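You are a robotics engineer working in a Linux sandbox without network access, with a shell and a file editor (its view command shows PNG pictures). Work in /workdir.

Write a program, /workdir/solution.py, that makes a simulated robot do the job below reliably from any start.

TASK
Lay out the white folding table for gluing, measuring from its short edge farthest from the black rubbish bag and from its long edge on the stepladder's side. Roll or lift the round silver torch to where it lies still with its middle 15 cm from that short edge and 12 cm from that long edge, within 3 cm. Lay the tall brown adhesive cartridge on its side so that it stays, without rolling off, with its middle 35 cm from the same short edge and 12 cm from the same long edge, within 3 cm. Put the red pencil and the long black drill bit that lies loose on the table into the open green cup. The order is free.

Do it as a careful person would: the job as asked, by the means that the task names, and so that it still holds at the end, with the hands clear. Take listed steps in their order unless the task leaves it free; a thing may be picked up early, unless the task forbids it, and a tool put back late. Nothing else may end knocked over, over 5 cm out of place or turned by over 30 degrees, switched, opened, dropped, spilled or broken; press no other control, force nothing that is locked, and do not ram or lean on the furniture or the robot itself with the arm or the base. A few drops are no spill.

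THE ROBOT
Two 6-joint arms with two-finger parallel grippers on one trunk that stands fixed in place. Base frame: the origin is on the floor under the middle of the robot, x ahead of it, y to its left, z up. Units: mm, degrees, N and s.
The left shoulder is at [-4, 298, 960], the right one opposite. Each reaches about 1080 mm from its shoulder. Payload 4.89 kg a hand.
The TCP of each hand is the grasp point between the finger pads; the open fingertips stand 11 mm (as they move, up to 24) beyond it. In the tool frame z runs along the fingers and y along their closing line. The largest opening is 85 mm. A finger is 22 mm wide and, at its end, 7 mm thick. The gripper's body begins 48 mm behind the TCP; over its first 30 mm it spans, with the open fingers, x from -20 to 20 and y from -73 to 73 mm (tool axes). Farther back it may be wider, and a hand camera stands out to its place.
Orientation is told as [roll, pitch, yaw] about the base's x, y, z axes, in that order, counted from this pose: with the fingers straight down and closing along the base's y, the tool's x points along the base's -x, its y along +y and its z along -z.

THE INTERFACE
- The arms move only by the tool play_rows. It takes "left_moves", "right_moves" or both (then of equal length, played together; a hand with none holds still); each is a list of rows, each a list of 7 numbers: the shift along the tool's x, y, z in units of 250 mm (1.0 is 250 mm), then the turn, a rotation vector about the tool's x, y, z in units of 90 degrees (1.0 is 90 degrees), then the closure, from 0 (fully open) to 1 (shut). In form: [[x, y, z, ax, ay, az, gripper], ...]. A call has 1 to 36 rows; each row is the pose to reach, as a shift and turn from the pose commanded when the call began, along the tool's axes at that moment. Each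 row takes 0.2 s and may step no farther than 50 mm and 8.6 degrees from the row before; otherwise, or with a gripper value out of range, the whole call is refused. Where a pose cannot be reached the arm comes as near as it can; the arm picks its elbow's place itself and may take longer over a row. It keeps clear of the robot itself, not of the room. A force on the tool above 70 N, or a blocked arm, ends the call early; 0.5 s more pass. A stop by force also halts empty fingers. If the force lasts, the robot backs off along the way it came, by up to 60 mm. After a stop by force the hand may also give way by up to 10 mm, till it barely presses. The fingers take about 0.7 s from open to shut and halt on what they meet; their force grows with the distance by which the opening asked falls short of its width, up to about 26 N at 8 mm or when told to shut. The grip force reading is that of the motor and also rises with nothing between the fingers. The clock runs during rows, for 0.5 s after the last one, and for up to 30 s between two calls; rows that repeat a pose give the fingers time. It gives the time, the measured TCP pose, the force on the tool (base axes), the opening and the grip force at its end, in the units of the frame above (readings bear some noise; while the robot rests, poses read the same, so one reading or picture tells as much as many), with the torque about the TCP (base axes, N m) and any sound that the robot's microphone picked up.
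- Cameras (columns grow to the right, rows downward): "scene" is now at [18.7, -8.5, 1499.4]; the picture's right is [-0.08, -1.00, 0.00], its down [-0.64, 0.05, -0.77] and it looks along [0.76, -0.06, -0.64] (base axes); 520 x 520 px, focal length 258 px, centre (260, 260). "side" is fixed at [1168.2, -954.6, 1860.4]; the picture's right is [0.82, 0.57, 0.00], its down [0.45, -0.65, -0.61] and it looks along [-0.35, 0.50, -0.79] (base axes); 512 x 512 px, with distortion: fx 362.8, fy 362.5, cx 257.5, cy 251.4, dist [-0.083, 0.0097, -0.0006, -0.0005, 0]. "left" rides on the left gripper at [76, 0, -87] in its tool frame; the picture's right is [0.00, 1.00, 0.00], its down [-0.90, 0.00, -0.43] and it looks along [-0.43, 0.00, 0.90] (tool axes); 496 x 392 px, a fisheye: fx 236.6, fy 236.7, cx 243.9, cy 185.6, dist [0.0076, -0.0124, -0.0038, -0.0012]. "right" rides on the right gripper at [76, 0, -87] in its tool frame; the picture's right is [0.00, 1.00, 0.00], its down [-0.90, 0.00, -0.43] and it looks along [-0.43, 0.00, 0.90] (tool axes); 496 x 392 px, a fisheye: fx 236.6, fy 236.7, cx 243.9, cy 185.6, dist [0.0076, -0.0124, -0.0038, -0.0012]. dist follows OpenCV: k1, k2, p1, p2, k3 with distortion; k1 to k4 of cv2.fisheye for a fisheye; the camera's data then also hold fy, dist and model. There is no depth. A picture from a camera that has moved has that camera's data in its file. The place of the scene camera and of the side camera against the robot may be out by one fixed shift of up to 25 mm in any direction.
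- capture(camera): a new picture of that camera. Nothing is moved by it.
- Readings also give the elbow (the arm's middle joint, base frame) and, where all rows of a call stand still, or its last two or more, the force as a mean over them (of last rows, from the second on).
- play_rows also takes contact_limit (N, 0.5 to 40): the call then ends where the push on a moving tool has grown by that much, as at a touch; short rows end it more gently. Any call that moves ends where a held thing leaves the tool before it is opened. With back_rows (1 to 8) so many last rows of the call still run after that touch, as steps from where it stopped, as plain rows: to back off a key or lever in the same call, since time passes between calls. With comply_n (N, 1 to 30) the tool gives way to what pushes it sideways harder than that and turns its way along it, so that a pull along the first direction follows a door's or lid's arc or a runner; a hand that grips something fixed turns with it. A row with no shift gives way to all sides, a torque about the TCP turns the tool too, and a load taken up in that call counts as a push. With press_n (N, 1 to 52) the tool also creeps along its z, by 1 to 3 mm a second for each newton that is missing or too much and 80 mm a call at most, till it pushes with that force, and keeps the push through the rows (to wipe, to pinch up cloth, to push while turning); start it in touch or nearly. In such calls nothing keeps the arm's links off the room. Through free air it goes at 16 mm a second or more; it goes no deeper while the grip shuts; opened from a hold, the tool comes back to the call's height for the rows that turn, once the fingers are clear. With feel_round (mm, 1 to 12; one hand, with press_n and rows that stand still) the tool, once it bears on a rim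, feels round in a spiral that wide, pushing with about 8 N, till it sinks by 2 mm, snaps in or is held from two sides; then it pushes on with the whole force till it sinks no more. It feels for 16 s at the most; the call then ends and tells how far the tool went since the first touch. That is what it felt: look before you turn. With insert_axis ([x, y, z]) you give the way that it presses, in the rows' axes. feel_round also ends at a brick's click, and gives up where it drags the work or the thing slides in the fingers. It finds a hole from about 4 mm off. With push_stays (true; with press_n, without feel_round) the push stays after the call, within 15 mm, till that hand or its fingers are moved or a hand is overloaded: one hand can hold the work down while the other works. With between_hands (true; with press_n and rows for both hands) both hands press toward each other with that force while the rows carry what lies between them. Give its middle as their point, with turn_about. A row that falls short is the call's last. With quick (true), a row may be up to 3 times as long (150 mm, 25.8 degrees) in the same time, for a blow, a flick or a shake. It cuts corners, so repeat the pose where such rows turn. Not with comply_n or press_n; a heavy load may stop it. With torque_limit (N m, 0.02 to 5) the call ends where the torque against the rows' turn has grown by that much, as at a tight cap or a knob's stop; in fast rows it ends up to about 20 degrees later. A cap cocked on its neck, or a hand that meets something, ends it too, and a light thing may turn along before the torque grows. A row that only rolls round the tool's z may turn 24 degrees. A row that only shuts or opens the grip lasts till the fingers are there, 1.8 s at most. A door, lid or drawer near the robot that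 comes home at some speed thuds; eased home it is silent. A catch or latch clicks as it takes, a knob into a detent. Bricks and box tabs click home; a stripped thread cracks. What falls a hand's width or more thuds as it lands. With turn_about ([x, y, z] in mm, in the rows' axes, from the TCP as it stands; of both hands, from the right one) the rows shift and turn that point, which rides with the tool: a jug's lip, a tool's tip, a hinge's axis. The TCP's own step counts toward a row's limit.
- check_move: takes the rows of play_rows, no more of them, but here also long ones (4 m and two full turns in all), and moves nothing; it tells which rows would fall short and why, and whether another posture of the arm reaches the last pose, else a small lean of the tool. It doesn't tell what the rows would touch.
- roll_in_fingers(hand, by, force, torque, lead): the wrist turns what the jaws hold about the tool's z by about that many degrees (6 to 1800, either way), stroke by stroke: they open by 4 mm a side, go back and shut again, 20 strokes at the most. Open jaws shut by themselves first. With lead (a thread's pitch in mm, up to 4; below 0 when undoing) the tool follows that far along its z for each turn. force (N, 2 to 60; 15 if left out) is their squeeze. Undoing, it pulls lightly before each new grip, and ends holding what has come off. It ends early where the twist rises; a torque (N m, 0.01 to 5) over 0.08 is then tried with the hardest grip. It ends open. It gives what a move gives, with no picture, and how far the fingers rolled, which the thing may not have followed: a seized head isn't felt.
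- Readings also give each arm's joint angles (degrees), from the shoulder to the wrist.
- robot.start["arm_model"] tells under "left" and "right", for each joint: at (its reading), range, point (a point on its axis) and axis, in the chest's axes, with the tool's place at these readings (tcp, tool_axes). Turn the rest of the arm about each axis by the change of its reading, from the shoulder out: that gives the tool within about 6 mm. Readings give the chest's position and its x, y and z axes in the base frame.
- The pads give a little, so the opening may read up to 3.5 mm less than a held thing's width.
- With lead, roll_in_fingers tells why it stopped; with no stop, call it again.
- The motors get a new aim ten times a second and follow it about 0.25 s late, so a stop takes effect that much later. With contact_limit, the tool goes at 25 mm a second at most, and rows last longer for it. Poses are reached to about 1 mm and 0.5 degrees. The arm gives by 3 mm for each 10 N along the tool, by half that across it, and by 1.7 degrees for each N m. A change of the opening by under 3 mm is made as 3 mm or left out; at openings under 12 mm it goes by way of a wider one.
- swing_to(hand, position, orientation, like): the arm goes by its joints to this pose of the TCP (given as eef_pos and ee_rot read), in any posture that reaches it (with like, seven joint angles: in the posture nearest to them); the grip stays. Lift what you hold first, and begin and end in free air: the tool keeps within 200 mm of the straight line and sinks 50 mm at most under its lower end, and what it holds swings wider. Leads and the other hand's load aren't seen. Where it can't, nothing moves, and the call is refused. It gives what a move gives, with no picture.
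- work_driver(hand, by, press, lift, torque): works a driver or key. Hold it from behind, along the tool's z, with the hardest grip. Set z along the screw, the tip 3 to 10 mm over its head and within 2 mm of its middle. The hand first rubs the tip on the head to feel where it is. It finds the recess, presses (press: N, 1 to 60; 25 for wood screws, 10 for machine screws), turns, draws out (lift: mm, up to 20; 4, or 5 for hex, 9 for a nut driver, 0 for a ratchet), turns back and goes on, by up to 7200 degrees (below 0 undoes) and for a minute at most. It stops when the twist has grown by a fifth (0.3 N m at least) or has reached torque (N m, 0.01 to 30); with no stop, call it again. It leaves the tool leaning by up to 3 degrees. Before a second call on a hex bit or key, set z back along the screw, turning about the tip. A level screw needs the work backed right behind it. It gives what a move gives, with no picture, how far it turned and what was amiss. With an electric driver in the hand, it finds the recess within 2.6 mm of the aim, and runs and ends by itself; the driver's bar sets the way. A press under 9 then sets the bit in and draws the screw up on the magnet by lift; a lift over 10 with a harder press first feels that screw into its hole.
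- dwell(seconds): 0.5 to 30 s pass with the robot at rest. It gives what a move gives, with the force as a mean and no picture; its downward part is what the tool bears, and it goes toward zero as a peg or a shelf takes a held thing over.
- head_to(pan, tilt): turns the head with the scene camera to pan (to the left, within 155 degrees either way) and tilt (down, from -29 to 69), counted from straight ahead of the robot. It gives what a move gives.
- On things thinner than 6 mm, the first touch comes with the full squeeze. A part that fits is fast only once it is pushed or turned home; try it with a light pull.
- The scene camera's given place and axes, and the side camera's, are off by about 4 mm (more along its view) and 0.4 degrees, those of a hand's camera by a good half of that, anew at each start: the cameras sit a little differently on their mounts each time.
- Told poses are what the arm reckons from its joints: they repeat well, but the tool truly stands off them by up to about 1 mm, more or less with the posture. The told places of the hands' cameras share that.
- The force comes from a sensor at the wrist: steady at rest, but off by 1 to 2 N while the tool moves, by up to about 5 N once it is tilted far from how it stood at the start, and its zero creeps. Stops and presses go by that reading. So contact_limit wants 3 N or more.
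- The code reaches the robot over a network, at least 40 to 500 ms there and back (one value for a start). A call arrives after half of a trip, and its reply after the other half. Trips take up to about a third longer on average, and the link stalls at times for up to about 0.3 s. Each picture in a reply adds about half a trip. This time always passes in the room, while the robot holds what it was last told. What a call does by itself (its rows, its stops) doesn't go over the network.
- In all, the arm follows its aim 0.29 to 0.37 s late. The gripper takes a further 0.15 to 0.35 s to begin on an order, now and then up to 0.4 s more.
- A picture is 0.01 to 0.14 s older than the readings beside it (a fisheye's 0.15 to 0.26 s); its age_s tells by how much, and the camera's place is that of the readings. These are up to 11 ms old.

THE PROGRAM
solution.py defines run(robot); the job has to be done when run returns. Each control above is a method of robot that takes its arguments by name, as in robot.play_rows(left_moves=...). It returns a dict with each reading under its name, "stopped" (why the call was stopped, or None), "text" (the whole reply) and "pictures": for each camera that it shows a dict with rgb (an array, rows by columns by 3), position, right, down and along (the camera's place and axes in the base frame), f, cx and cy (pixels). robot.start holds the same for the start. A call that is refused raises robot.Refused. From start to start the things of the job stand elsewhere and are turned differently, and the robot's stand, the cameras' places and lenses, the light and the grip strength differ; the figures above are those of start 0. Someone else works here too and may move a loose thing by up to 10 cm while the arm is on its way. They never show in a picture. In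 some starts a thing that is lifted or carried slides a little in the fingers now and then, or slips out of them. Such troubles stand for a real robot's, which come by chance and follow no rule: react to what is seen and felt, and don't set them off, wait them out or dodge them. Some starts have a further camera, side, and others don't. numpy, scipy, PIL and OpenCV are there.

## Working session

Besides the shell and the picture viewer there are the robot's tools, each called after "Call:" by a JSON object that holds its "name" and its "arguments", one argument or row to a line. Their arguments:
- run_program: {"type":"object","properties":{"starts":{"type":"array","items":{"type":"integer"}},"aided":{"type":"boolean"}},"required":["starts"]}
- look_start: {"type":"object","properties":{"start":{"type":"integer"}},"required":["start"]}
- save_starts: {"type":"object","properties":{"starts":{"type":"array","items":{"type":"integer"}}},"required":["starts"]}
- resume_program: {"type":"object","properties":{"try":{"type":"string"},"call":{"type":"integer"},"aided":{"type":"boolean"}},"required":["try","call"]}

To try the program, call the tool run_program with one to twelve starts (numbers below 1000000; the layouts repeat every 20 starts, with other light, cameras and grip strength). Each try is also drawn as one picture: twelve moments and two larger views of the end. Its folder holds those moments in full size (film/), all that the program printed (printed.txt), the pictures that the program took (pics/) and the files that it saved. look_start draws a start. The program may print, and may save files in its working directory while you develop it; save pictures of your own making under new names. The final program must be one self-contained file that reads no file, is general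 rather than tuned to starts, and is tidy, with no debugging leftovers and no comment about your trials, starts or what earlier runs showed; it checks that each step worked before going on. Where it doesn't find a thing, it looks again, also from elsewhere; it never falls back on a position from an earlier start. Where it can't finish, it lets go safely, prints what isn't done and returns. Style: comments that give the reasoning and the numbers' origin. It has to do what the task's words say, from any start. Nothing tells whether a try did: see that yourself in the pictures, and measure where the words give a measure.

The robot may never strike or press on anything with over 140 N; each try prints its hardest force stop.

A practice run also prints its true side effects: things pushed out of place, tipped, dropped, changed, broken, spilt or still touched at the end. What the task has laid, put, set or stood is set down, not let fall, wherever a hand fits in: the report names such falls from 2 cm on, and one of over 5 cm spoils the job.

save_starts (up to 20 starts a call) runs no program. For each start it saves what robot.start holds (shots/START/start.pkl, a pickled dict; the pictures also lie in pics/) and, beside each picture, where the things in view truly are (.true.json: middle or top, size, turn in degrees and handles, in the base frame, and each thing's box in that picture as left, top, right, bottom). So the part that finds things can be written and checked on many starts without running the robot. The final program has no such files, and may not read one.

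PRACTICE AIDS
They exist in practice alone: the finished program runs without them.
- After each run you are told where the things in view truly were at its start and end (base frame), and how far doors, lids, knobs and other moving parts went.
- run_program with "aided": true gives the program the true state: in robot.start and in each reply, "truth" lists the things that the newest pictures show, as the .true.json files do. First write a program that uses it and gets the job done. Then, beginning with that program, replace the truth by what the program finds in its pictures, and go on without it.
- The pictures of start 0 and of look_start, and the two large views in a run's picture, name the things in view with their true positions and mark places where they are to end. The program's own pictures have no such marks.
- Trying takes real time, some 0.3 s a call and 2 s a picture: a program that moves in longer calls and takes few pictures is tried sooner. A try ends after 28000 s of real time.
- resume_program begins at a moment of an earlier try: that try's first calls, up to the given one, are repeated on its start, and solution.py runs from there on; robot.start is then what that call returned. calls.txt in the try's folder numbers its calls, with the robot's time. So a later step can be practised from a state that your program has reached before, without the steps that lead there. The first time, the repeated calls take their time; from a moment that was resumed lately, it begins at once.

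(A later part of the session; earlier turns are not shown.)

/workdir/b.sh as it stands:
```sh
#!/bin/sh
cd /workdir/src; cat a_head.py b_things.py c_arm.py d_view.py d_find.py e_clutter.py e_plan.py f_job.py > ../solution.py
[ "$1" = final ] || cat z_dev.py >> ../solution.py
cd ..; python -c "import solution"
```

```bash
cd /workdir && ./b.sh && wc -l src/*.py solution.py && ls runs | tail -5
```

```text
    95 src/a_head.py
    89 src/b_things.py
   163 src/c_arm.py
   253 src/d_find.py
    76 src/d_view.py
    68 src/e_clutter.py
   343 src/e_plan.py
   486 src/f_job.py
   110 src/z_aided.py
    68 src/z_dev.py
  1641 solution.py
  3392 total
012_start39
013_start0
013_start10
014_start14
014_start19
```

```bash
cd /workdir && cat src/a_head.py src/b_things.py src/c_arm.py
```

```text
"""Lay out the folding table for gluing.

The hand cameras survey the table: its edges, the five things of the job and a height map of
everything else. Then each thing is gripped, carried and set down along a path that is checked
against that picture of the table, with a new look before every grip and after every release.
All lengths are in mm, angles in degrees, forces in N; poses are 4 x 4 matrices in the base frame.
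"""
import itertools
from collections import namedtuple
from functools import cache, partial

import cv2
import numpy as np
from scipy import ndimage
from scipy.spatial.transform import Rotation

# The table, as measured: height of its top over the floor, width and length.
TOP, TABLE_WIDTH, TABLE_LENGTH = 880.0, 600.0, 1220.0
# Goals from the task: (from the long edge, from the short edge), each good within 30 mm.
GOALS = {"torch": (120.0, 150.0), "cartridge": (120.0, 350.0)}
GOAL_AIM = 16.0      # how far off the goal a thing may be planned, to find room for it
GOAL_CHECK = 22.0    # how far off it may be seen at the end: the rest of the 30 mm is for the camera
CUP_SHIFT, CUP_TURN = 40.0, 20.0   # the cup may end 50 mm and 30 degrees off; the rest is margin
CROWDED = 60.0       # the cost of a plan that comes within about 6 mm of something
X, Y, Z = np.eye(3)


class Setback(Exception):
    """A step did not go as planned; the table is looked at again and the step tried anew."""


# ---------------------------------------------------------------------------------- geometry

def unit(v):
    return v / np.maximum(np.linalg.norm(v, axis=-1, keepdims=True), 1e-9)


def shift(by):
    """Pose(s) that only shift."""
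    by = np.asarray(by, float)
    out = np.tile(np.eye(4), by.shape[:-1] + (1, 1))
    out[..., :3, 3] = by
    return out


def turn(axis, degrees):
    """Pose(s) that only turn about one axis through the origin."""
    angle = np.radians(np.asarray(degrees, float))[..., None, None]
    k = np.zeros((4, 4))
    k[:3, :3] = np.cross(np.eye(3), axis)
    return np.eye(4) + np.sin(angle) * k + (1 - np.cos(angle)) * (k @ k)


def apply(poses, points):
    """Points (n, 3) carried along by pose(s): (..., n, 3)."""
    return points @ np.swapaxes(poses[..., :3, :3], -1, -2) + poses[..., None, :3, 3]


def upright(x, y, z, yaw):
    """Pose(s) at a place, turned about the vertical only."""
    x, y, z, yaw = np.broadcast_arrays(x, y, z, yaw)
    return shift(np.stack([x, y, z], -1)) @ turn(Z, yaw)


def yaw_of(poses):
    return np.degrees(np.arctan2(poses[..., 1, 0], poses[..., 0, 0]))


def wrap(degrees, period=360.0):
    return (degrees + period / 2) % period - period / 2


def grid(*axes):
    """Every combination of the given values, one flat array for each axis."""
    return [a.ravel() for a in np.meshgrid(*axes, indexing="ij")]


def gap(a, b):
    """Distance and angle between two poses."""
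    angle = Rotation.from_matrix(a[:3, :3].T @ b[:3, :3]).magnitude()
    return np.linalg.norm(a[:3, 3] - b[:3, 3]), np.degrees(angle)


def chain(a, b, count, radius):
    """Balls (x, y, z, radius) along a line. Hands and held things are checked as such balls."""
    return np.c_[np.linspace(a, b, count), np.full(count, radius)]


def carry_balls(poses, balls):
    centres = apply(poses, balls[:, :3])
    return np.concatenate([centres, np.broadcast_to(balls[:, 3:], centres.shape[:-1] + (1,))], -1)


DOWN = turn(Y, 180.0)   # the tool's axes with the fingers straight down, as the interface gives them

# ---------------------------------------------------------------------------------- the things

class Rod:
    """A long round thing. Its frame has the origin at its middle and x along it."""

    def __init__(self, name, parts, rest, thickness):
        self.name = name
        self.parts = parts           # cylinders (from, to, radius) along x
        self.rest = rest             # height of its axis as it lies on the table
        self.thickness = thickness   # what the fingers close on
        self.ends = parts[0][0], parts[-1][1]
        self.pose = None             # None while it is not known where it is
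        self.balls = np.concatenate([
            chain(X * (a + r / 2), X * (b - r / 2), int((b - a) / max(r * 0.7, 8)) + 1, r)
            for a, b, r in parts])

    def distance(self, points, pose=None):
        pose = self.pose if pose is None else pose
        offset = points - pose[:3, 3]
        along = offset @ pose[:3, 0]
        off = np.sqrt(np.maximum(np.einsum("...i,...i", offset, offset) - along ** 2, 0))
        return np.minimum.reduce([
            corner_distance(off - r, np.abs(along - (a + b) / 2) - (b - a) / 2) for a, b, r in self.parts])

    bulk_distance = distance

    @property
    def standing(self):
        return self.pose[2, 0] > 0.9


class Cup:
    """The open square cup. Its frame has the origin under its middle, on the table."""
    name = "cup"
    height, foot, rim, corner, thickness, floor = 110.0, 45.0, 52.5, 10.0, 3.0, 4.0   # as measured

    def __init__(self):
        self.pose = None
        self.balls = np.concatenate([
            np.c_[self.outline(z, 5)[0] - 6 * self.outline(z, 5)[1], np.full(24, 6.0)]
            for z in (6, 25, 45, 75, 104)])

    @classmethod
    def half_width(cls, z):
        return cls.foot + (cls.rim - cls.foot) * np.clip(z / cls.height, 0, 1)

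    @classmethod
    @cache
    def outline(cls, z, per_side):
        """Points round the wall's outside at a height, and the outward direction at each."""
        half = cls.half_width(z)
        flat, bulge = half - cls.corner, half - cls.corner * (1 - np.sqrt(0.5))
        points = np.array([(half, t, z) for t in np.linspace(-flat, flat, per_side)] + [(bulge, bulge, z)])
        normals = np.array([X] * per_side + [unit(X + Y)])
        sides = turn(Z, [0, 90, 180, 270])
        return apply(sides, points).reshape(-1, 3), apply(sides, normals).reshape(-1, 3)

    def outside(self, local):
        """How far points of the cup's frame lie outside its wall, seen from above."""
        flat = self.half_width(local[..., 2]) - self.corner
        return corner_distance(np.abs(local[..., 0]) - flat, np.abs(local[..., 1]) - flat) - self.corner

    def distance(self, points, pose=None):
        pose = self.pose if pose is None else pose
        local = (points - pose[:3, 3]) @ pose[:3, :3]
        wall = np.abs(self.outside(local) + self.thickness / 2) - self.thickness / 2
        return corner_distance(wall, local[..., 2] - self.height)

    def bulk_distance(self, points):
        """Like `distance`, but as if it were solid."""
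        local = (points - self.pose[:3, 3]) @ self.pose[:3, :3]
        return corner_distance(self.outside(local), local[..., 2] - self.height)


def corner_distance(a, b):
    """Signed distance to a shape, from the signed distances to two of its faces at right angles."""
    return np.hypot(np.maximum(a, 0), np.maximum(b, 0)) + np.minimum(np.maximum(a, b), 0)


def make_things():
    """The five things, with sizes measured from close pictures. x points to head, nozzle or point."""
    return {thing.name: thing for thing in (
        Rod("torch", [(-83.5, 35, 15), (35, 55, 19), (55, 83.5, 22)], rest=19.0, thickness=29.5),
        Rod("cartridge", [(-142.5, 77, 24), (77, 142.5, 6)], rest=23.5, thickness=46.5),
        Rod("pencil", [(-72.5, 72.5, 7), (72.5, 88, 4)], rest=3.5, thickness=14.0),
        Rod("bit", [(-60, 60, 4)], rest=4.0, thickness=8.0),
        Cup())}


# ---------------------------------------------------------------------------------- the arms

def knuckle(opening):
    """(y, z) in the tool frame of the joint that carries a pad: it rides on a 57.5 mm link."""
    y = opening / 2 + 7.5
    return y, np.sqrt(57.5 ** 2 - (y - 13.2) ** 2) - 77.5


def fingertip(opening):
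    """How far the fingertips stand beyond the TCP: 11 mm when open, 24 mm when shut."""
    return knuckle(opening)[1] + 44.5


def hand_balls(opening):
    """The hand in its tool frame, as measured from pictures of one hand taken by the other."""
    y, z = knuckle(opening)
    lever = (57 + opening * 0.07, -63 - opening * 0.28)   # outer joint of the linkage
    finger = np.concatenate(
        [chain((x, y - 3.5, z + 40), (x, y - 3.5, z + 13), 4, 4.5) for x in (-7, 0, 7)]
        + [chain((x, y + 2, z + 4), (x, y + 17, z - 6), 2, 8) for x in (-6, 6)]
        + [chain((x, y + 18, z - 15), (x, *lever), 4, 8) for x in (-6, 6)]
        + [chain((x, y, z), (x, 18, -70), 4, 7) for x in (-13, 13)]
        + [chain((0, 14, -76), (0, 32, -82), 2, 18)])
    body = [chain((0, 0, -118), (0, 0, -268), 7, 40),     # gripper's body and wrist
            chain((-42, 0, -92), (-42, 0, -104), 2, 20),  # box on the back
            chain((45, 0, -117), (60, 0, -109), 2, 11),   # camera's strut
            chain((80, -9, -94), (80, 9, -94), 2, 19)]    # camera
    return np.concatenate([finger, finger * (1, -1, 1, 1)] + body)


def signed_angle(axis, a, b):
    """The turn about an axis that takes direction a to direction b."""
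    across = np.sum(a * b, -1) - (a @ axis) * (b @ axis)
    return np.degrees(np.arctan2(np.cross(a, b) @ axis, across))


class Arm:
    """One arm: its kinematics from the start's arm model, and its moves."""

    def __init__(self, robot, side):
        self.robot, self.side = robot, side
        model = robot.start["arm_model"][side]
        chest = shift(robot.start["chest position"])
        chest[:3, :3] = np.transpose(robot.start["chest axes"])
        real = [i for i, (low, high) in enumerate(model["range"]) if high > low]
        self.zero, self.limits = np.array(model["at"])[real], np.array(model["range"])[real]
        self.points = apply(chest, np.array(model["point"])[real])
        self.axes = unit(np.array(model["axis"])[real] @ chest[:3, :3].T)
        self.tool = shift(model["tcp"])
        self.tool[:3, :3] = Rotation.from_matrix(np.transpose(model["tool_axes"])).as_matrix()
        self.tool = chest @ self.tool
        # Where the last two joints' axes meet.
        self.wrist = self.points[5] + self.axes[5] * ((self.points[4] - self.points[5]) @ self.axes[5])
        # Forearm and wrist housings; each housing reaches on by a good half past its joint.
        elbow, first, second = self.points[2:5]
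        self.links = {2: chain(elbow, first, 10, 52),
                      3: chain(first + 0.2 * (first - second), second, 5, 45),
                      4: chain(second + 0.25 * (second - self.wrist), self.wrist, 4, 43)}
        self.asked = 85.0   # the opening last asked for
        self.read(robot.start)

    def read(self, reply):
        self.pose = shift(reply[self.side + "_eef_pos"])
        self.pose[:3, :3] = Rotation.from_euler("xyz", reply[self.side + "_ee_rot"], degrees=True).as_matrix()
        self.pose = self.pose @ DOWN
        self.opening = reply[self.side + "_opening"]

    def joint(self, i, change):
        return shift(self.points[i]) @ turn(self.axes[i], change) @ shift(-self.points[i])

    def link_poses(self, angles):
        return list(itertools.accumulate(
            (self.joint(i, angles[..., i] - self.zero[i]) for i in range(6)), np.matmul))

    def solve(self, poses):
        """Joint angles for tool poses (n, 4, 4) in the start's posture, and which are well in reach.

        Joints 2 to 4 are parallel, so the angles follow one by one; each is taken out of the
        remaining motion as soon as it is known.
        """
        axes, points = self.axes, self.points
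        motion = poses @ np.linalg.inv(self.tool)
        changes = []

        def take(i, change):
            changes.append(change)
            return self.joint(i, -change) @ motion

        def flat(v, axis):
            return v - (v @ axis)[..., None] * axis

        def moved(point):
            return apply(motion, point[None])[:, 0]

        # The wrist always keeps the same distance from the plane in which the arm folds.
        out, out_0 = flat(moved(self.wrist) - points[0], axes[0]), flat(self.wrist - points[0], axes[0])
        sine = np.clip((out_0 @ axes[1]) / np.linalg.norm(out, axis=-1), -1, 1)[:, None]
        hand = np.sign(np.cross(axes[0], out_0) @ axes[1])
        normal = sine * unit(out) + hand * np.sqrt(1 - sine ** 2) * np.cross(axes[0], unit(out))
        motion = take(0, signed_angle(axes[0], axes[1], normal))
        # The fifth axis is square to both that plane's normal and the tool, which fixes the forearm's end.
        fifth = unit(np.cross(axes[1], motion[:, :3, :3] @ axes[5]))
        fifth *= np.sign(np.cross(axes[1], axes[5]) @ axes[4])
        end = moved(self.wrist) - fifth * ((self.wrist - points[4]) @ axes[4])
        upper, fore = flat(points[2] - points[1], axes[1]), flat(points[4] - points[2], axes[1])
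        span = flat(end - points[1], axes[1])
        cosine = (np.sum(span ** 2, -1) - upper @ upper - fore @ fore) / (2 * np.sqrt((upper @ upper) * (fore @ fore)))
        bend = np.degrees(np.arccos(np.clip(cosine, -1, 1))) - signed_angle(axes[2], upper, fore)
        swing = signed_angle(axes[1], upper + apply(turn(axes[2], bend), fore[None])[:, 0], span)
        motion = take(1, swing)
        motion = take(2, bend)
        fifth = np.einsum("nij,nj->ni", turn(axes[1], -swing - bend)[:, :3, :3], fifth)
        motion = take(3, signed_angle(axes[3], axes[4], fifth))
        motion = take(4, signed_angle(axes[4], axes[5], motion[:, :3, :3] @ axes[5]))
        take(5, signed_angle(axes[5], self.tool[:3, 0], motion[:, :3, :3] @ self.tool[:3, 0]))
        middle = self.limits.mean(1)
        angles = middle + wrap(self.zero + np.stack(changes, -1) - middle)
        # Keep 4 degrees off the stops, and off the straight elbow and wrist, where joints would race.
        # From 144 degrees on, the fifth joint folds the hand against the forearm.
        good = np.all((angles > self.limits[:, 0] + 4) & (angles < self.limits[:, 1] - 4), -1)
        return angles, good & (angles[:, 2] > 14) & (angles[:, 4] > 22) & (angles[:, 4] < 140)

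    def balls(self, poses, angles, opening):
        """Hand and arm at each pose: (n, balls, 4)."""
        links = self.link_poses(angles)
        return np.concatenate([carry_balls(poses, hand_balls(opening))]
                              + [carry_balls(links[i], balls) for i, balls in self.links.items()], -2)

    def play(self, poses, **options):
        """Runs through the poses, one row each. Returns whether it was stopped on the way."""
        poses = list(poses)
        while poses:
            rows = []
            for pose in poses[:36]:
                step = np.linalg.inv(self.pose) @ pose
                spin = Rotation.from_matrix(step[:3, :3]).as_rotvec(degrees=True)
                if rows and np.linalg.norm(spin) > 160:   # a rotation vector flips at 180 degrees
                    break
                rows.append([*(step[:3, 3] / 250).tolist(), *(spin / 90).tolist(), 1 - self.asked / 85])
            poses = poses[len(rows):]
            reply = self.robot.play_rows(**{self.side + "_moves": rows}, **options)
            self.read(reply)
            if reply["stopped"]:
                return True
            if np.linalg.norm(self.pose[:3, 3] - pose[:3, 3]) > 60:
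                return True
        return False

    def line(self, goal, step, **options):
        """Goes straight to a pose nearby, `step` mm a row. Returns whether it was stopped."""
        distance, angle = gap(self.pose, goal)
        # The last row is repeated, so that the lagging arm is at rest for a picture.
        shares = np.r_[np.linspace(0, 1, int(max(distance / step, angle / 5)) + 2)[1:], 1][:, None]
        spin = Rotation.from_matrix(self.pose[:3, :3].T @ goal[:3, :3]).as_rotvec()
        poses = shift(self.pose[:3, 3] + shares * (goal[:3, 3] - self.pose[:3, 3]))
        poses[:, :3, :3] = self.pose[:3, :3] @ Rotation.from_rotvec(shares * spin).as_matrix()
        return self.play(poses, **options)

    def grip(self, opening):
        self.asked = float(opening)
        self.play([self.pose] * 3)
```

```bash
cd /workdir && cat src/d_view.py src/d_find.py src/e_clutter.py
```

```text
# ---------------------------------------------------------------------------------- pictures

CAMERA, GAZE = np.array([(76.0, 0.0, -87.0), (-0.43, 0.0, 0.9)])   # a hand camera's place and axis in its tool frame


def view_pose(eye, pitch, yaw=0.0):
    """The tool pose that puts the camera at `eye`, with the fingers down and tipped forward by `pitch`."""
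    attitude = turn(Z, yaw) @ turn(Y, -pitch) @ DOWN
    return shift(eye - attitude[..., :3, :3] @ CAMERA) @ attitude


def ramp(value, low, high):
    return np.clip((value - low) / (high - low), 0, 1)


def cues_of(rgb):
    """How much each pixel looks like each material, from 0 to 1. In `rgb` the table's white is 1.

    The limits lie between measured values. Red less green, over the brightest channel: 0.5 for
    the pencil, 0.2 for wood and card. Green less blue: 0.44 for the cartridge's brown bands, 0.25
    for wood and card, 0.6 for lime print. Green less either: 0.15 for the cup.
    """
    top = rgb.max(-1) + 0.02
    red, green, blue = np.moveaxis(rgb, -1, 0) / top
    grey = ramp(np.abs(red - green) + np.abs(green - blue), 0.22, 0.1)
    pale = np.nan_to_num(ramp(top, 0.4, 0.55) * grey)
    nearby = cv2.GaussianBlur(np.nan_to_num(top) * pale, None, 10) / (cv2.GaussianBlur(pale, None, 10) + 1e-3)
    around = cv2.morphologyEx(np.nan_to_num(rgb[..., 1], nan=1), cv2.MORPH_CLOSE,
                              cv2.getStructuringElement(cv2.MORPH_ELLIPSE, (11, 11)))
    return {"red": ramp(red - green - np.abs(green - blue), 0.1, 0.4),
            "brown": ramp(green - blue, 0.26, 0.38) * ramp(red - green, 0.08, 0.16),
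            "green": ramp(green - np.maximum(red, blue), 0.03, 0.1) * ramp(green - blue, 0.45, 0.35),
            "wood": ramp(np.minimum(red - green, green - blue), 0.02, 0.1) * ramp(top, 0.68, 0.8),
            "black": ramp(top, 0.8, 0.4) * grey,
            "streak": ramp(1 - rgb[..., 1] / (around + 0.01), 0.08, 0.35),   # thin, and darker than round it
            "white": ramp(top, 0.6, 0.75) * grey,
            "gleam": 0.5 + (ramp(top - nearby, -0.05, 0.05) - 0.5) * pale}       # brighter than what is pale nearby


class View:
    """One picture of a hand camera."""

    def __init__(self, picture, tool, opening):
        self.lens = picture
        self.eye = np.array(picture["position"])
        self.axes = np.array([picture["right"], picture["down"], picture["along"]])
        rgb = picture["rgb"].astype(np.float32)
        # Nothing is seen outside the lens's circle, below the edge of the palm or behind the fingers.
        seen = np.zeros(rgb.shape[:2], np.uint8)
        cv2.circle(seen, (round(picture["cx"]), round(picture["cy"])), round(picture["f"]), 1, -1)
        seen[round(picture["cy"] + picture["f"] / 2):] = 0
        balls = hand_balls(opening)
        balls = carry_balls(tool, balls[balls[:, 2] > -75])
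        sizes = picture["f"] * (balls[:, 3] * 1.3 + 1) / np.linalg.norm(balls[:, :3] - self.eye, axis=1)
        for centre, size in zip(self.project(balls[:, :3]), sizes):
            cv2.circle(seen, tuple(np.round(centre).astype(int).tolist()), round(size), 0, -1)
        # The table is the whitest thing in view, which gives the light's strength and cast.
        palest = rgb.min(-1) * seen
        rgb = cv2.GaussianBlur(rgb, None, 0.6) / rgb[palest >= np.percentile(palest[seen > 0], 88)].mean(0)
        self.rgb = np.where(seen[..., None], rgb, np.nan)
        self.cues = {name: 2 * cue - 1 for name, cue in cues_of(self.rgb).items()}

    def project(self, points):
        """Pixels (column, row) of points, by OpenCV's fisheye model."""
        lens, local = self.lens, ((points - self.eye) @ self.axes.T).astype(np.float32)
        off = np.hypot(local[..., 0], local[..., 1]) + 1e-6
        angle = np.minimum(np.arctan2(off, local[..., 2]), 1.3)
        scale = angle * np.polyval(np.float32([*lens["dist"][::-1], 1]), angle ** 2) / off
        return (local[..., :2] * scale[..., None] * np.float32((lens["f"], lens["fy"]))
                + np.float32((lens["cx"], lens["cy"])))

    def sample(self, image, points):
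        """An image's values where points (m, n, 3) appear, NaN where they are out of sight."""
        return cv2.remap(image, self.project(points), None, cv2.INTER_LINEAR, borderValue=(np.nan,) * 4)


# ---------------------------------------------------------------------------------- finding things
# A thing is where its marks agree best with the pictures. Marks are groups of points on and round
# it, each with a cue that should show there (a positive weight) or should not (a negative one);
# of some groups only the best `share` counts. The weights are balanced so that bare table gives 0.

Marks = namedtuple("Marks", "cue weight points share", defaults=(1.0,))
OVERHEAD = 1e4 * (Z + X / 9)   # an eye far above, but not on the axis of a standing rod


def both(values):
    return np.r_[values, np.negative(values)]


def on_rod(poses, eye, along, across, radius=0.0):
    """Points along rods and across them as the eye sees them, on the near face if a radius is given."""
    along, across = (a[:, None] for a in grid(along, across))
    centre, axis = poses[:, None, :3, 3], poses[:, None, :3, 0]
    side = unit(np.cross(axis, eye - centre))
    rise = np.sqrt(np.maximum(radius ** 2 - across ** 2, 0))
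    return centre + along * axis + across * side + rise * np.cross(side, axis)


def pencil_marks(poses, eye):
    rod, body, end = partial(on_rod, poses, eye), np.linspace(-66, 66, 14), np.array([1.5, 3, 5, 8])
    return [Marks("red", 3, rod(body, both((2, 4.5)))), Marks("red", -3, rod(body, both((9.5, 12)))),
            Marks("red", 1, rod(both(72.5 - end), (-3, 3))), Marks("red", -1, rod(both(72.5 + end), (-3, 3))),
            Marks("wood", 0.3, rod(75 + end, (-1, 1))), Marks("wood", -0.3, rod(-75 - end, (-1, 1)))]


def bit_marks(poses, eye):
    """The ends weigh much, for they tell it from the table's seam and from other dark lines."""
    rod, body, end = partial(on_rod, poses, eye), np.linspace(-55, 55, 14), np.array([1.5, 3, 5, 8])
    return [Marks("black", 3, rod(body, (-2.5, 0, 2.5))), Marks("black", -3, rod(body, both((6, 8.5)))),
            Marks("black", 1.5, rod(both(60 - end), (-1, 1))), Marks("black", -1.5, rod(both(60 + end), (-2, 2)))]


def sunk_bit_marks(poses, eye):
    """In the cup's shade all is black, and the bit is only a darker streak."""
    rod, body = partial(on_rod, poses, eye), np.linspace(-52, 52, 20)
    return [Marks("streak", 1, rod(body, (-1.5, 1.5))), Marks("streak", -1, rod(body, both((7.5, 10))))]


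def cartridge_marks(poses, eye):
    """A wide brown band toward the nozzle, a narrow one at the base, and white between them."""
    rod, wide, across = partial(on_rod, poses, eye, radius=24), (7, 10, 16, 47, 53, 56), both((6, 14, 19, 21.5))
    return [Marks("brown", 3, rod(wide, across)), Marks("brown", -2, rod(wide, both((25.5, 28, 32)))),
            Marks("brown", 1.5, rod((-128, -125, -122), across)),
            Marks("brown", -0.5, rod((-128, -122), both((26, 30)))),
            Marks("brown", -1, rod((-136, -114, -2, 1.5, 62, 65), across)),
            Marks("white", 1, rod(np.linspace(-105, -10, 6), (-12, 0, 12)))]


def torch_marks(poses, eye):
    """It gleams along the middle, more widely at the neck, between shaded flanks; in the hand's shadow it is dull.

    Its black switch is near the top, more to one side or the other as the torch is rolled.
    """
    rod, barrel, head = partial(on_rod, poses, eye), np.linspace(-79, -4, 12), (52, 62, 72, 82)
    lit = 0.15 + 0.85 * ramp(eye[2] - TOP, 130, 190)
    return [Marks("gleam", 2 * lit, rod(barrel, (-2, 2), 14.5)),
            Marks("gleam", -2 * lit, rod(barrel, both((10, 13, 16)), 14.5)),
            Marks("gleam", 1.5 * lit, rod((26, 32, 38, 44), both((2, 6)), 16)),
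            Marks("gleam", -lit, rod(head, both((16, 20, 23)), 22)),
            Marks("gleam", -0.5 * lit, rod((-87, -90), (-6, 0, 6))),
            Marks("black", 1.5, rod((3, 7, 11, 15), np.linspace(-12, 12, 9), 15), share=0.3),
            Marks("black", -1.5, rod((-8, -3, 21, 26), both((3, 8)), 15))]


def cup_marks(poses, eye):
    """Its outline is the rim where a wall faces away from the eye, and the foot where one faces it.

    The lowest 5 mm mirror the table and don't look green.
    """
    (rim, outward), (foot, _) = Cup.outline(Cup.height, 7), Cup.outline(5, 7)
    rim, foot, outward = apply(poses, rim), apply(poses, foot), outward @ np.swapaxes(poses[:, :3, :3], 1, 2)
    lean = (Cup.rim - Cup.foot) / Cup.height
    corners = np.where(np.sum((outward - lean * Z) * (eye - rim), -1, keepdims=True) > 0, foot, rim)
    sides = np.roll(corners, -1, 1) - corners
    lengths = np.linalg.norm(sides, axis=-1, keepdims=True)
    ends = np.cumsum(lengths, 1)
    at = ends[:, -1:] * (np.arange(48)[:, None] + 0.5) / 48   # evenly round the outline
    pick = partial(np.take_along_axis, indices=np.sum(at > np.swapaxes(ends, 1, 2), -1, keepdims=True), axis=1)
    edge = pick(corners) + pick(sides) * (1 - (pick(ends) - at) / pick(lengths))
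    outward = unit(np.cross(pick(sides), eye - edge))
    return [Marks("green", sign, np.concatenate([edge - outward * sign * by for by in (1.5, 3.5, 7)], 1))
            for sign in (1, -1)]


def table_marks(poses, eye, ends=(-1, 1)):
    """White inside and not outside its front edge and the front halves of its ends, short of the round corners."""
    length, width, by = TABLE_LENGTH / 2, TABLE_WIDTH / 2, np.array([1.5, 4, 8, 14])

    def edges(sign):
        front = grid(sign * by - width, np.linspace(70 - length, length - 70, 24), (0,))
        sides = grid(np.linspace(70 - width, 50, 12), np.outer(ends, length - sign * by).ravel(), (0,))
        return apply(poses, np.r_[np.stack(front, -1), np.stack(sides, -1)])
    return [Marks("white", sign, edges(sign)) for sign in (1, -1)]


# Each thing's marks, and the agreement that counts as seeing it: under the least that was measured
# for the thing itself, and over the most for anything else on the table.
LOOKS = {"torch": (torch_marks, 0.55), "cartridge": (cartridge_marks, 0.33), "pencil": (pencil_marks, 0.5),
         "bit": (bit_marks, 0.53), "cup": (cup_marks, 0.45)}


def agreement(marks, poses, views):
    """How well the marks at each pose agree with each view, and what part of them it shows: 2 x (views, poses)."""
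    agreed, shown = np.zeros((2, len(views), len(poses)))
    for i, view in enumerate(views):
        groups = marks(poses, view.eye)
        total = sum(abs(group.weight) for group in groups)
        for cue, weight, points, share in groups:
            values = view.sample(view.cues[cue], points) * weight / total
            counted = round(share * values.shape[1])
            agreed[i] += np.sort(np.nan_to_num(values))[:, -counted:].mean(-1)
            shown[i] += np.isfinite(values).mean(-1) * abs(weight) / total
    return agreed, shown


def refine(marks, pose, views):
    """Shifts and turns a pose on the table, in ever smaller steps, while the agreement grows."""
    views = [view for view, shown in zip(views, agreement(marks, pose[None], views)[1]) if shown > 0]
    dx, dy, turned = grid((0, -1, 1), (0, -1, 1), (0,) if pose[2, 0] > 0.99 else (0, -1, 1))   # a standing rod is round
    reach = np.linalg.norm((marks(pose[None], OVERHEAD)[0].points - pose[:3, 3])[..., :2], axis=-1).max()
    for step in (4, 2, 1, 0.5):
        for _ in range(10):
            heading = upright(*pose[:3, 3], yaw_of(pose))
            moves = upright(dx * step, dy * step, 0, np.degrees(turned * step / reach))
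            poses = heading @ moves @ np.linalg.inv(heading) @ pose
            best = np.argmax(agreement(marks, poses, views)[0].sum(0))
            pose = poses[best]
            if best == 0:
                break
    return pose


def floor_grid(corners, cell):
    """Points at the table's height, in a square grid that spans the given ones."""
    low, high = np.min(corners, 0), np.max(corners, 0)
    x, y = np.meshgrid(np.arange(low[0], high[0], cell), np.arange(low[1], high[1], cell), indexing="ij")
    return np.stack([x, y, np.full(x.shape, TOP)], -1)


def laid_flat(views, cue, points):
    """A cue's mean over the views at a grid of points; 0 where none shows it."""
    values = np.array([view.sample(view.cues[cue], points) for view in views])
    return (np.nansum(values, 0) / np.maximum(np.isfinite(values).sum(0), 1)).astype(np.float32)


def candidates(marks, attitudes, height, ground, views, count):
    """The most promising poses anywhere over the grid `ground`.

    The cues are laid onto the plane at `height`, where the thing's parts of that height appear at
    their true place from every view. Then its marks are slid over them in each of the `attitudes`.
    """
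    cell, maps = ground[1, 0, 0] - ground[0, 0, 0], {}
    scores = np.zeros((len(attitudes), *ground.shape[:2]), np.float32)
    for score, attitude in zip(scores, attitudes):
        for cue, weight, points, _ in marks(attitude[None], OVERHEAD):
            cells = np.round(points[0, np.abs(points[0, :, 2] - TOP - height) < 32, :2] / cell).astype(int)
            if len(cells):
                if cue not in maps:
                    maps[cue] = laid_flat(views, cue, ground + Z * height)
                half = np.abs(cells).max(0)
                kernel = np.zeros(2 * half + 1, np.float32)
                np.add.at(kernel, tuple((cells + half).T), weight / points.shape[1])
                score += cv2.filter2D(maps[cue], -1, kernel, borderType=cv2.BORDER_CONSTANT)
    best = scores.max(0)
    peaks = np.argwhere(best == ndimage.maximum_filter(best, round(40 / cell)))
    peaks = peaks[np.argsort(-best[tuple(peaks.T)])[:count]]
    return [shift(ground[i, j] - Z * TOP) @ attitudes[np.argmax(scores[:, i, j])] for i, j in peaks]


def resting_attitudes(thing):
    """The sets of attitudes in which a thing may rest on the table, each with the height of its best marks."""
    if isinstance(thing, Cup):
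        return [(upright(0, 0, TOP, np.arange(0, 90, 8)), thing.height)]
    sets = [(upright(0, 0, TOP + thing.rest, np.arange(0, 360, 5)), 1.55 * thing.rest)]
    if thing.name == "cartridge":
        sets.append(((shift(Z * (TOP - thing.ends[0])) @ turn(Y, -90))[None], 176))
    return sets


def locate(thing, views, corners, leniency=1.0, clutter_distance=None):
    """Where the views show a thing on the part of the table that `corners` span, or None."""
    (marks, least), poses = LOOKS[thing.name], []
    for attitudes, height in resting_attitudes(thing):
        found = candidates(marks, attitudes, height, floor_grid(corners, 3), views, 5)
        poses += found + [pose @ turn(Z, 180) for pose in found[:2] if thing.name in ("torch", "pencil")]
    poses = np.array([refine(marks, pose, views) for pose in poses])
    # The best third of the views count, and three at least: in the others it may be hidden.
    quality = np.array([np.sort(agreed)[-max(np.sum(shown > 0.75) // 3, 3):].mean()
                        for agreed, shown in zip(*np.swapaxes(agreement(marks, poses, views), 1, 2))])
    if clutter_distance is not None:   # the look-alikes are parts of the clutter
        quality -= 0.15 * (np.median(clutter_distance(apply(poses, thing.balls[:, :3])), -1) < 2)
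    return poses[np.argmax(quality)] if quality.max() > least * leniency else None


def recheck(thing, views):
    """A thing's pose as the views show it near the one noted, or None if it is not there.

    Views that show under a third of its marks can't tell, and under three quarters only confirm.
    """
    marks, least = LOOKS[thing.name]
    poses = np.stack([thing.pose, refine(marks, thing.pose, views)])
    agreed, shown = agreement(marks, poses, views)
    telling = shown[:, 0] > 1 / 3
    if telling.any() and (agreed[telling, 1] / shown[telling].max(1)).max() < least:
        return None
    return poses[int(shown.min(1).max() > 0.75 or telling.any() and gap(*poses)[0] > 20)]


def leaning_poses(cup, stick):
    """A stick with either end anywhere on the cup's floor, or on the screws there, leaning on the wall or rim."""
    x, y, z, heading, end = grid(*[np.linspace(-38, 38, 9)] * 2, (8, 28), np.arange(2.5, 360, 5), (0, 1))
    way = turn(Z, heading)[:, :2, 0]
    run = ((cup.rim - 7 - np.stack([x, y], -1) * np.sign(way)) / np.abs(way)).min(-1)
    rise = np.minimum(cup.height - z, np.sqrt(np.maximum(np.ptp(stick.ends) ** 2 - run ** 2, 0)))
    poses = (cup.pose @ upright(x, y, z, heading) @ turn(Y, -np.degrees(np.arctan2(rise, run)))
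             @ turn(Z, 180 * end) @ shift(-np.take(stick.ends, end)[:, None] * X))
    return poses[run > 35]


def locate_in_cup(stick, cup, views):
    """Where the views show a stick inside the cup, or None. The limits lie between a full and an empty cup's."""
    if stick.name == "pencil":
        marks, poses, least = pencil_marks, leaning_poses(cup, stick), 0.4
    else:   # the bit is just short enough to slide down and lie from corner to corner
        heading, skew, aside, z, tilt = grid((45, 135), *[np.arange(-6, 7, 3)] * 2, (12, 22, 32), (-20, 0, 20))
        poses = cup.pose @ upright(0, 0, z, heading + skew) @ shift(aside[:, None] * Y) @ turn(Y, tilt)
        marks, least = sunk_bit_marks, 0.25
    views = sorted(views, key=lambda view: np.linalg.norm(view.eye - cup.pose[:3, 3]))[:3 if stick.name == "pencil" else 1]
    quality = agreement(marks, poses, views)[0].mean(0)
    return poses[np.argmax(quality)] if quality.max() > least else None


def locate_table(views):
    """The pose of the table top's middle, with x pointing away from the robot, or None."""
    ground = floor_grid([(300, -1200), (1500, 1200)], 8)   # all that the arms can reach
    pose = candidates(table_marks, upright(0, 0, TOP, np.arange(-20, 21, 2)), 0, ground, views, 1)[0]
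    pose = refine(table_marks, pose, views)
    agreed, shown = agreement(table_marks, pose[None], views)
    return pose if agreed.sum() > 0.4 * max(shown.sum(), 1) else None


def end_away_from_bag(pose, views):
    """1 if it is the table's left end that is farther from the rubbish bag, -1 if the right."""
    def blackness(end):
        across, along = np.meshgrid(np.arange(-300, 300, 10), end * (TABLE_LENGTH / 2 + np.arange(40, 440, 10)))
        return laid_flat(views, "black", apply(pose, np.stack([across, along, np.full(along.shape, -100)], -1))).mean()
    return min((1, -1), key=blackness)


# ---------------------------------------------------------------------------------- the clutter

def stereo_heights(table, first, second):
    """How high the surface is that the first view shows at each place, by matching it with the second.

    Both views are laid flat onto the table. There a point at height h lies baseline * h / (eye - h)
    apart in the two, along the table. Returns a function that looks the result up for points of one height.
    """
    cell, eye, other = 1.5, table.measure(first.eye), table.measure(second.eye)
    way, baseline = np.sign(other[1] - eye[1]), abs(other[1] - eye[1])
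    shifts = 16 * int(baseline * 2.1 / cell / 16 + 1.5)   # up to two thirds of the eye's height
    start = np.array([-60, -480 - shifts * cell])
    across, along = np.meshgrid(np.arange(start[0], 840, cell), np.arange(start[1], 520, cell), indexing="ij")
    flat = [view.sample(view.rgb, table.point(across, eye[1] + way * along)) for view in (first, second)]
    matcher = cv2.StereoSGBM_create(-8, shifts, 3, P1=120, P2=1000, disp12MaxDiff=1, preFilterCap=31, uniquenessRatio=8,
                                    speckleWindowSize=40, speckleRange=2, mode=cv2.STEREO_SGBM_MODE_SGBM_3WAY)
    apart = matcher.compute(*(np.clip(np.nan_to_num(image) * 230, 0, 255).astype(np.uint8) for image in flat)) / 16
    palest = flat[0].min(-1)
    heights = np.where((apart > -8) & np.isfinite(palest), eye[2] * apart / (baseline / cell + apart), np.nan)
    # Bare table has nothing to match, but is known by being plain and white.
    smooth = cv2.GaussianBlur(np.nan_to_num(palest), None, 1.2)
    detail = cv2.dilate(np.abs(smooth - cv2.GaussianBlur(smooth, None, 3)), np.ones((3, 3)))
    white = (palest > 0.62) & (flat[0].max(-1) - palest < 0.08)
    heights[white & (detail < 0.007)] = 0
    heights = heights.astype(np.float32)

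    def look_up(across, along, height):
        spread = eye[2] / (eye[2] - height)
        rows, columns = (across - eye[0]) * spread + eye[0] - start[0], (along - eye[1]) * spread * way - start[1]
        return cv2.remap(heights, np.float32(columns / cell), np.float32(rows / cell), cv2.INTER_NEAREST, borderValue=np.nan)
    return look_up


def clutter_heights(scene, rows):
    """A height map of all on the table that is not part of the job, from rows of views along it.

    Each pair of neighbouring views votes on each point in space: it shows a surface there, or it
    sees past it. A place is as high as the highest point that the votes find to be a surface.
    """
    table, across, along = scene.table, scene.across, scene.along
    levels = np.r_[np.arange(12, 60, 4), np.arange(60, 272, 8)]   # below 12 mm, print can't be told from things
    surface, past = np.zeros((2, len(levels), *across.shape), np.uint8)
    for row in rows:
        for first, second in [*zip(row, row[1:]), *zip(row[2:], row)]:
            look_up = stereo_heights(table, first, second)
            for i, level in enumerate(levels):
                above = (look_up(across, along, level) - level) / (3 + level / 20)
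                surface[i] += np.abs(above) <= 1
                past[i] += above < -1
    points = table.point(across, along, levels[:, None, None])
    solid = (surface >= 3) & (surface > past / np.where(levels < 60, 3, 2)[:, None, None]) & (table.inset(points[0]) > 6)
    # Matching smears things out by up to 12 mm, and more near the camera; that goes with the job's own things.
    for thing in scene.things.values():
        if thing.pose is not None:
            solid[solid] = thing.bulk_distance(points[solid]) > ramp(points[solid][:, 2] - TOP, 150, 250) * 18 + 12
    heights = ndimage.median_filter((solid * levels[:, None, None]).max(0), 3)
    # Thin wood is too low for the matching, but shows by its colour.
    wood = laid_flat([view for row in rows for view in row], "wood", table.point(across, along, 5)) > 0.2
    wood = ndimage.binary_opening(wood, np.ones((4, 4)))
    heights[ndimage.binary_dilation(wood, iterations=4) & (heights <= 20)] = 0
    # Clear plastic shows only at its rims and contents, so gaps of up to 36 mm are closed and low things
    # taken as 28 mm high. What is low and under 24 mm wide even then is a false match along a shadow.
    patches, _ = ndimage.label(heights)
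    heights[np.bincount(patches.ravel())[patches] < 30] = 0
    low = ndimage.binary_opening(ndimage.binary_closing(heights > 0, np.ones((9, 9))), np.ones((6, 6)))
    return np.maximum.reduce([ndimage.grey_opening(heights * (low | (heights > 40)), 3), 28 * low, 10 * wood])
```

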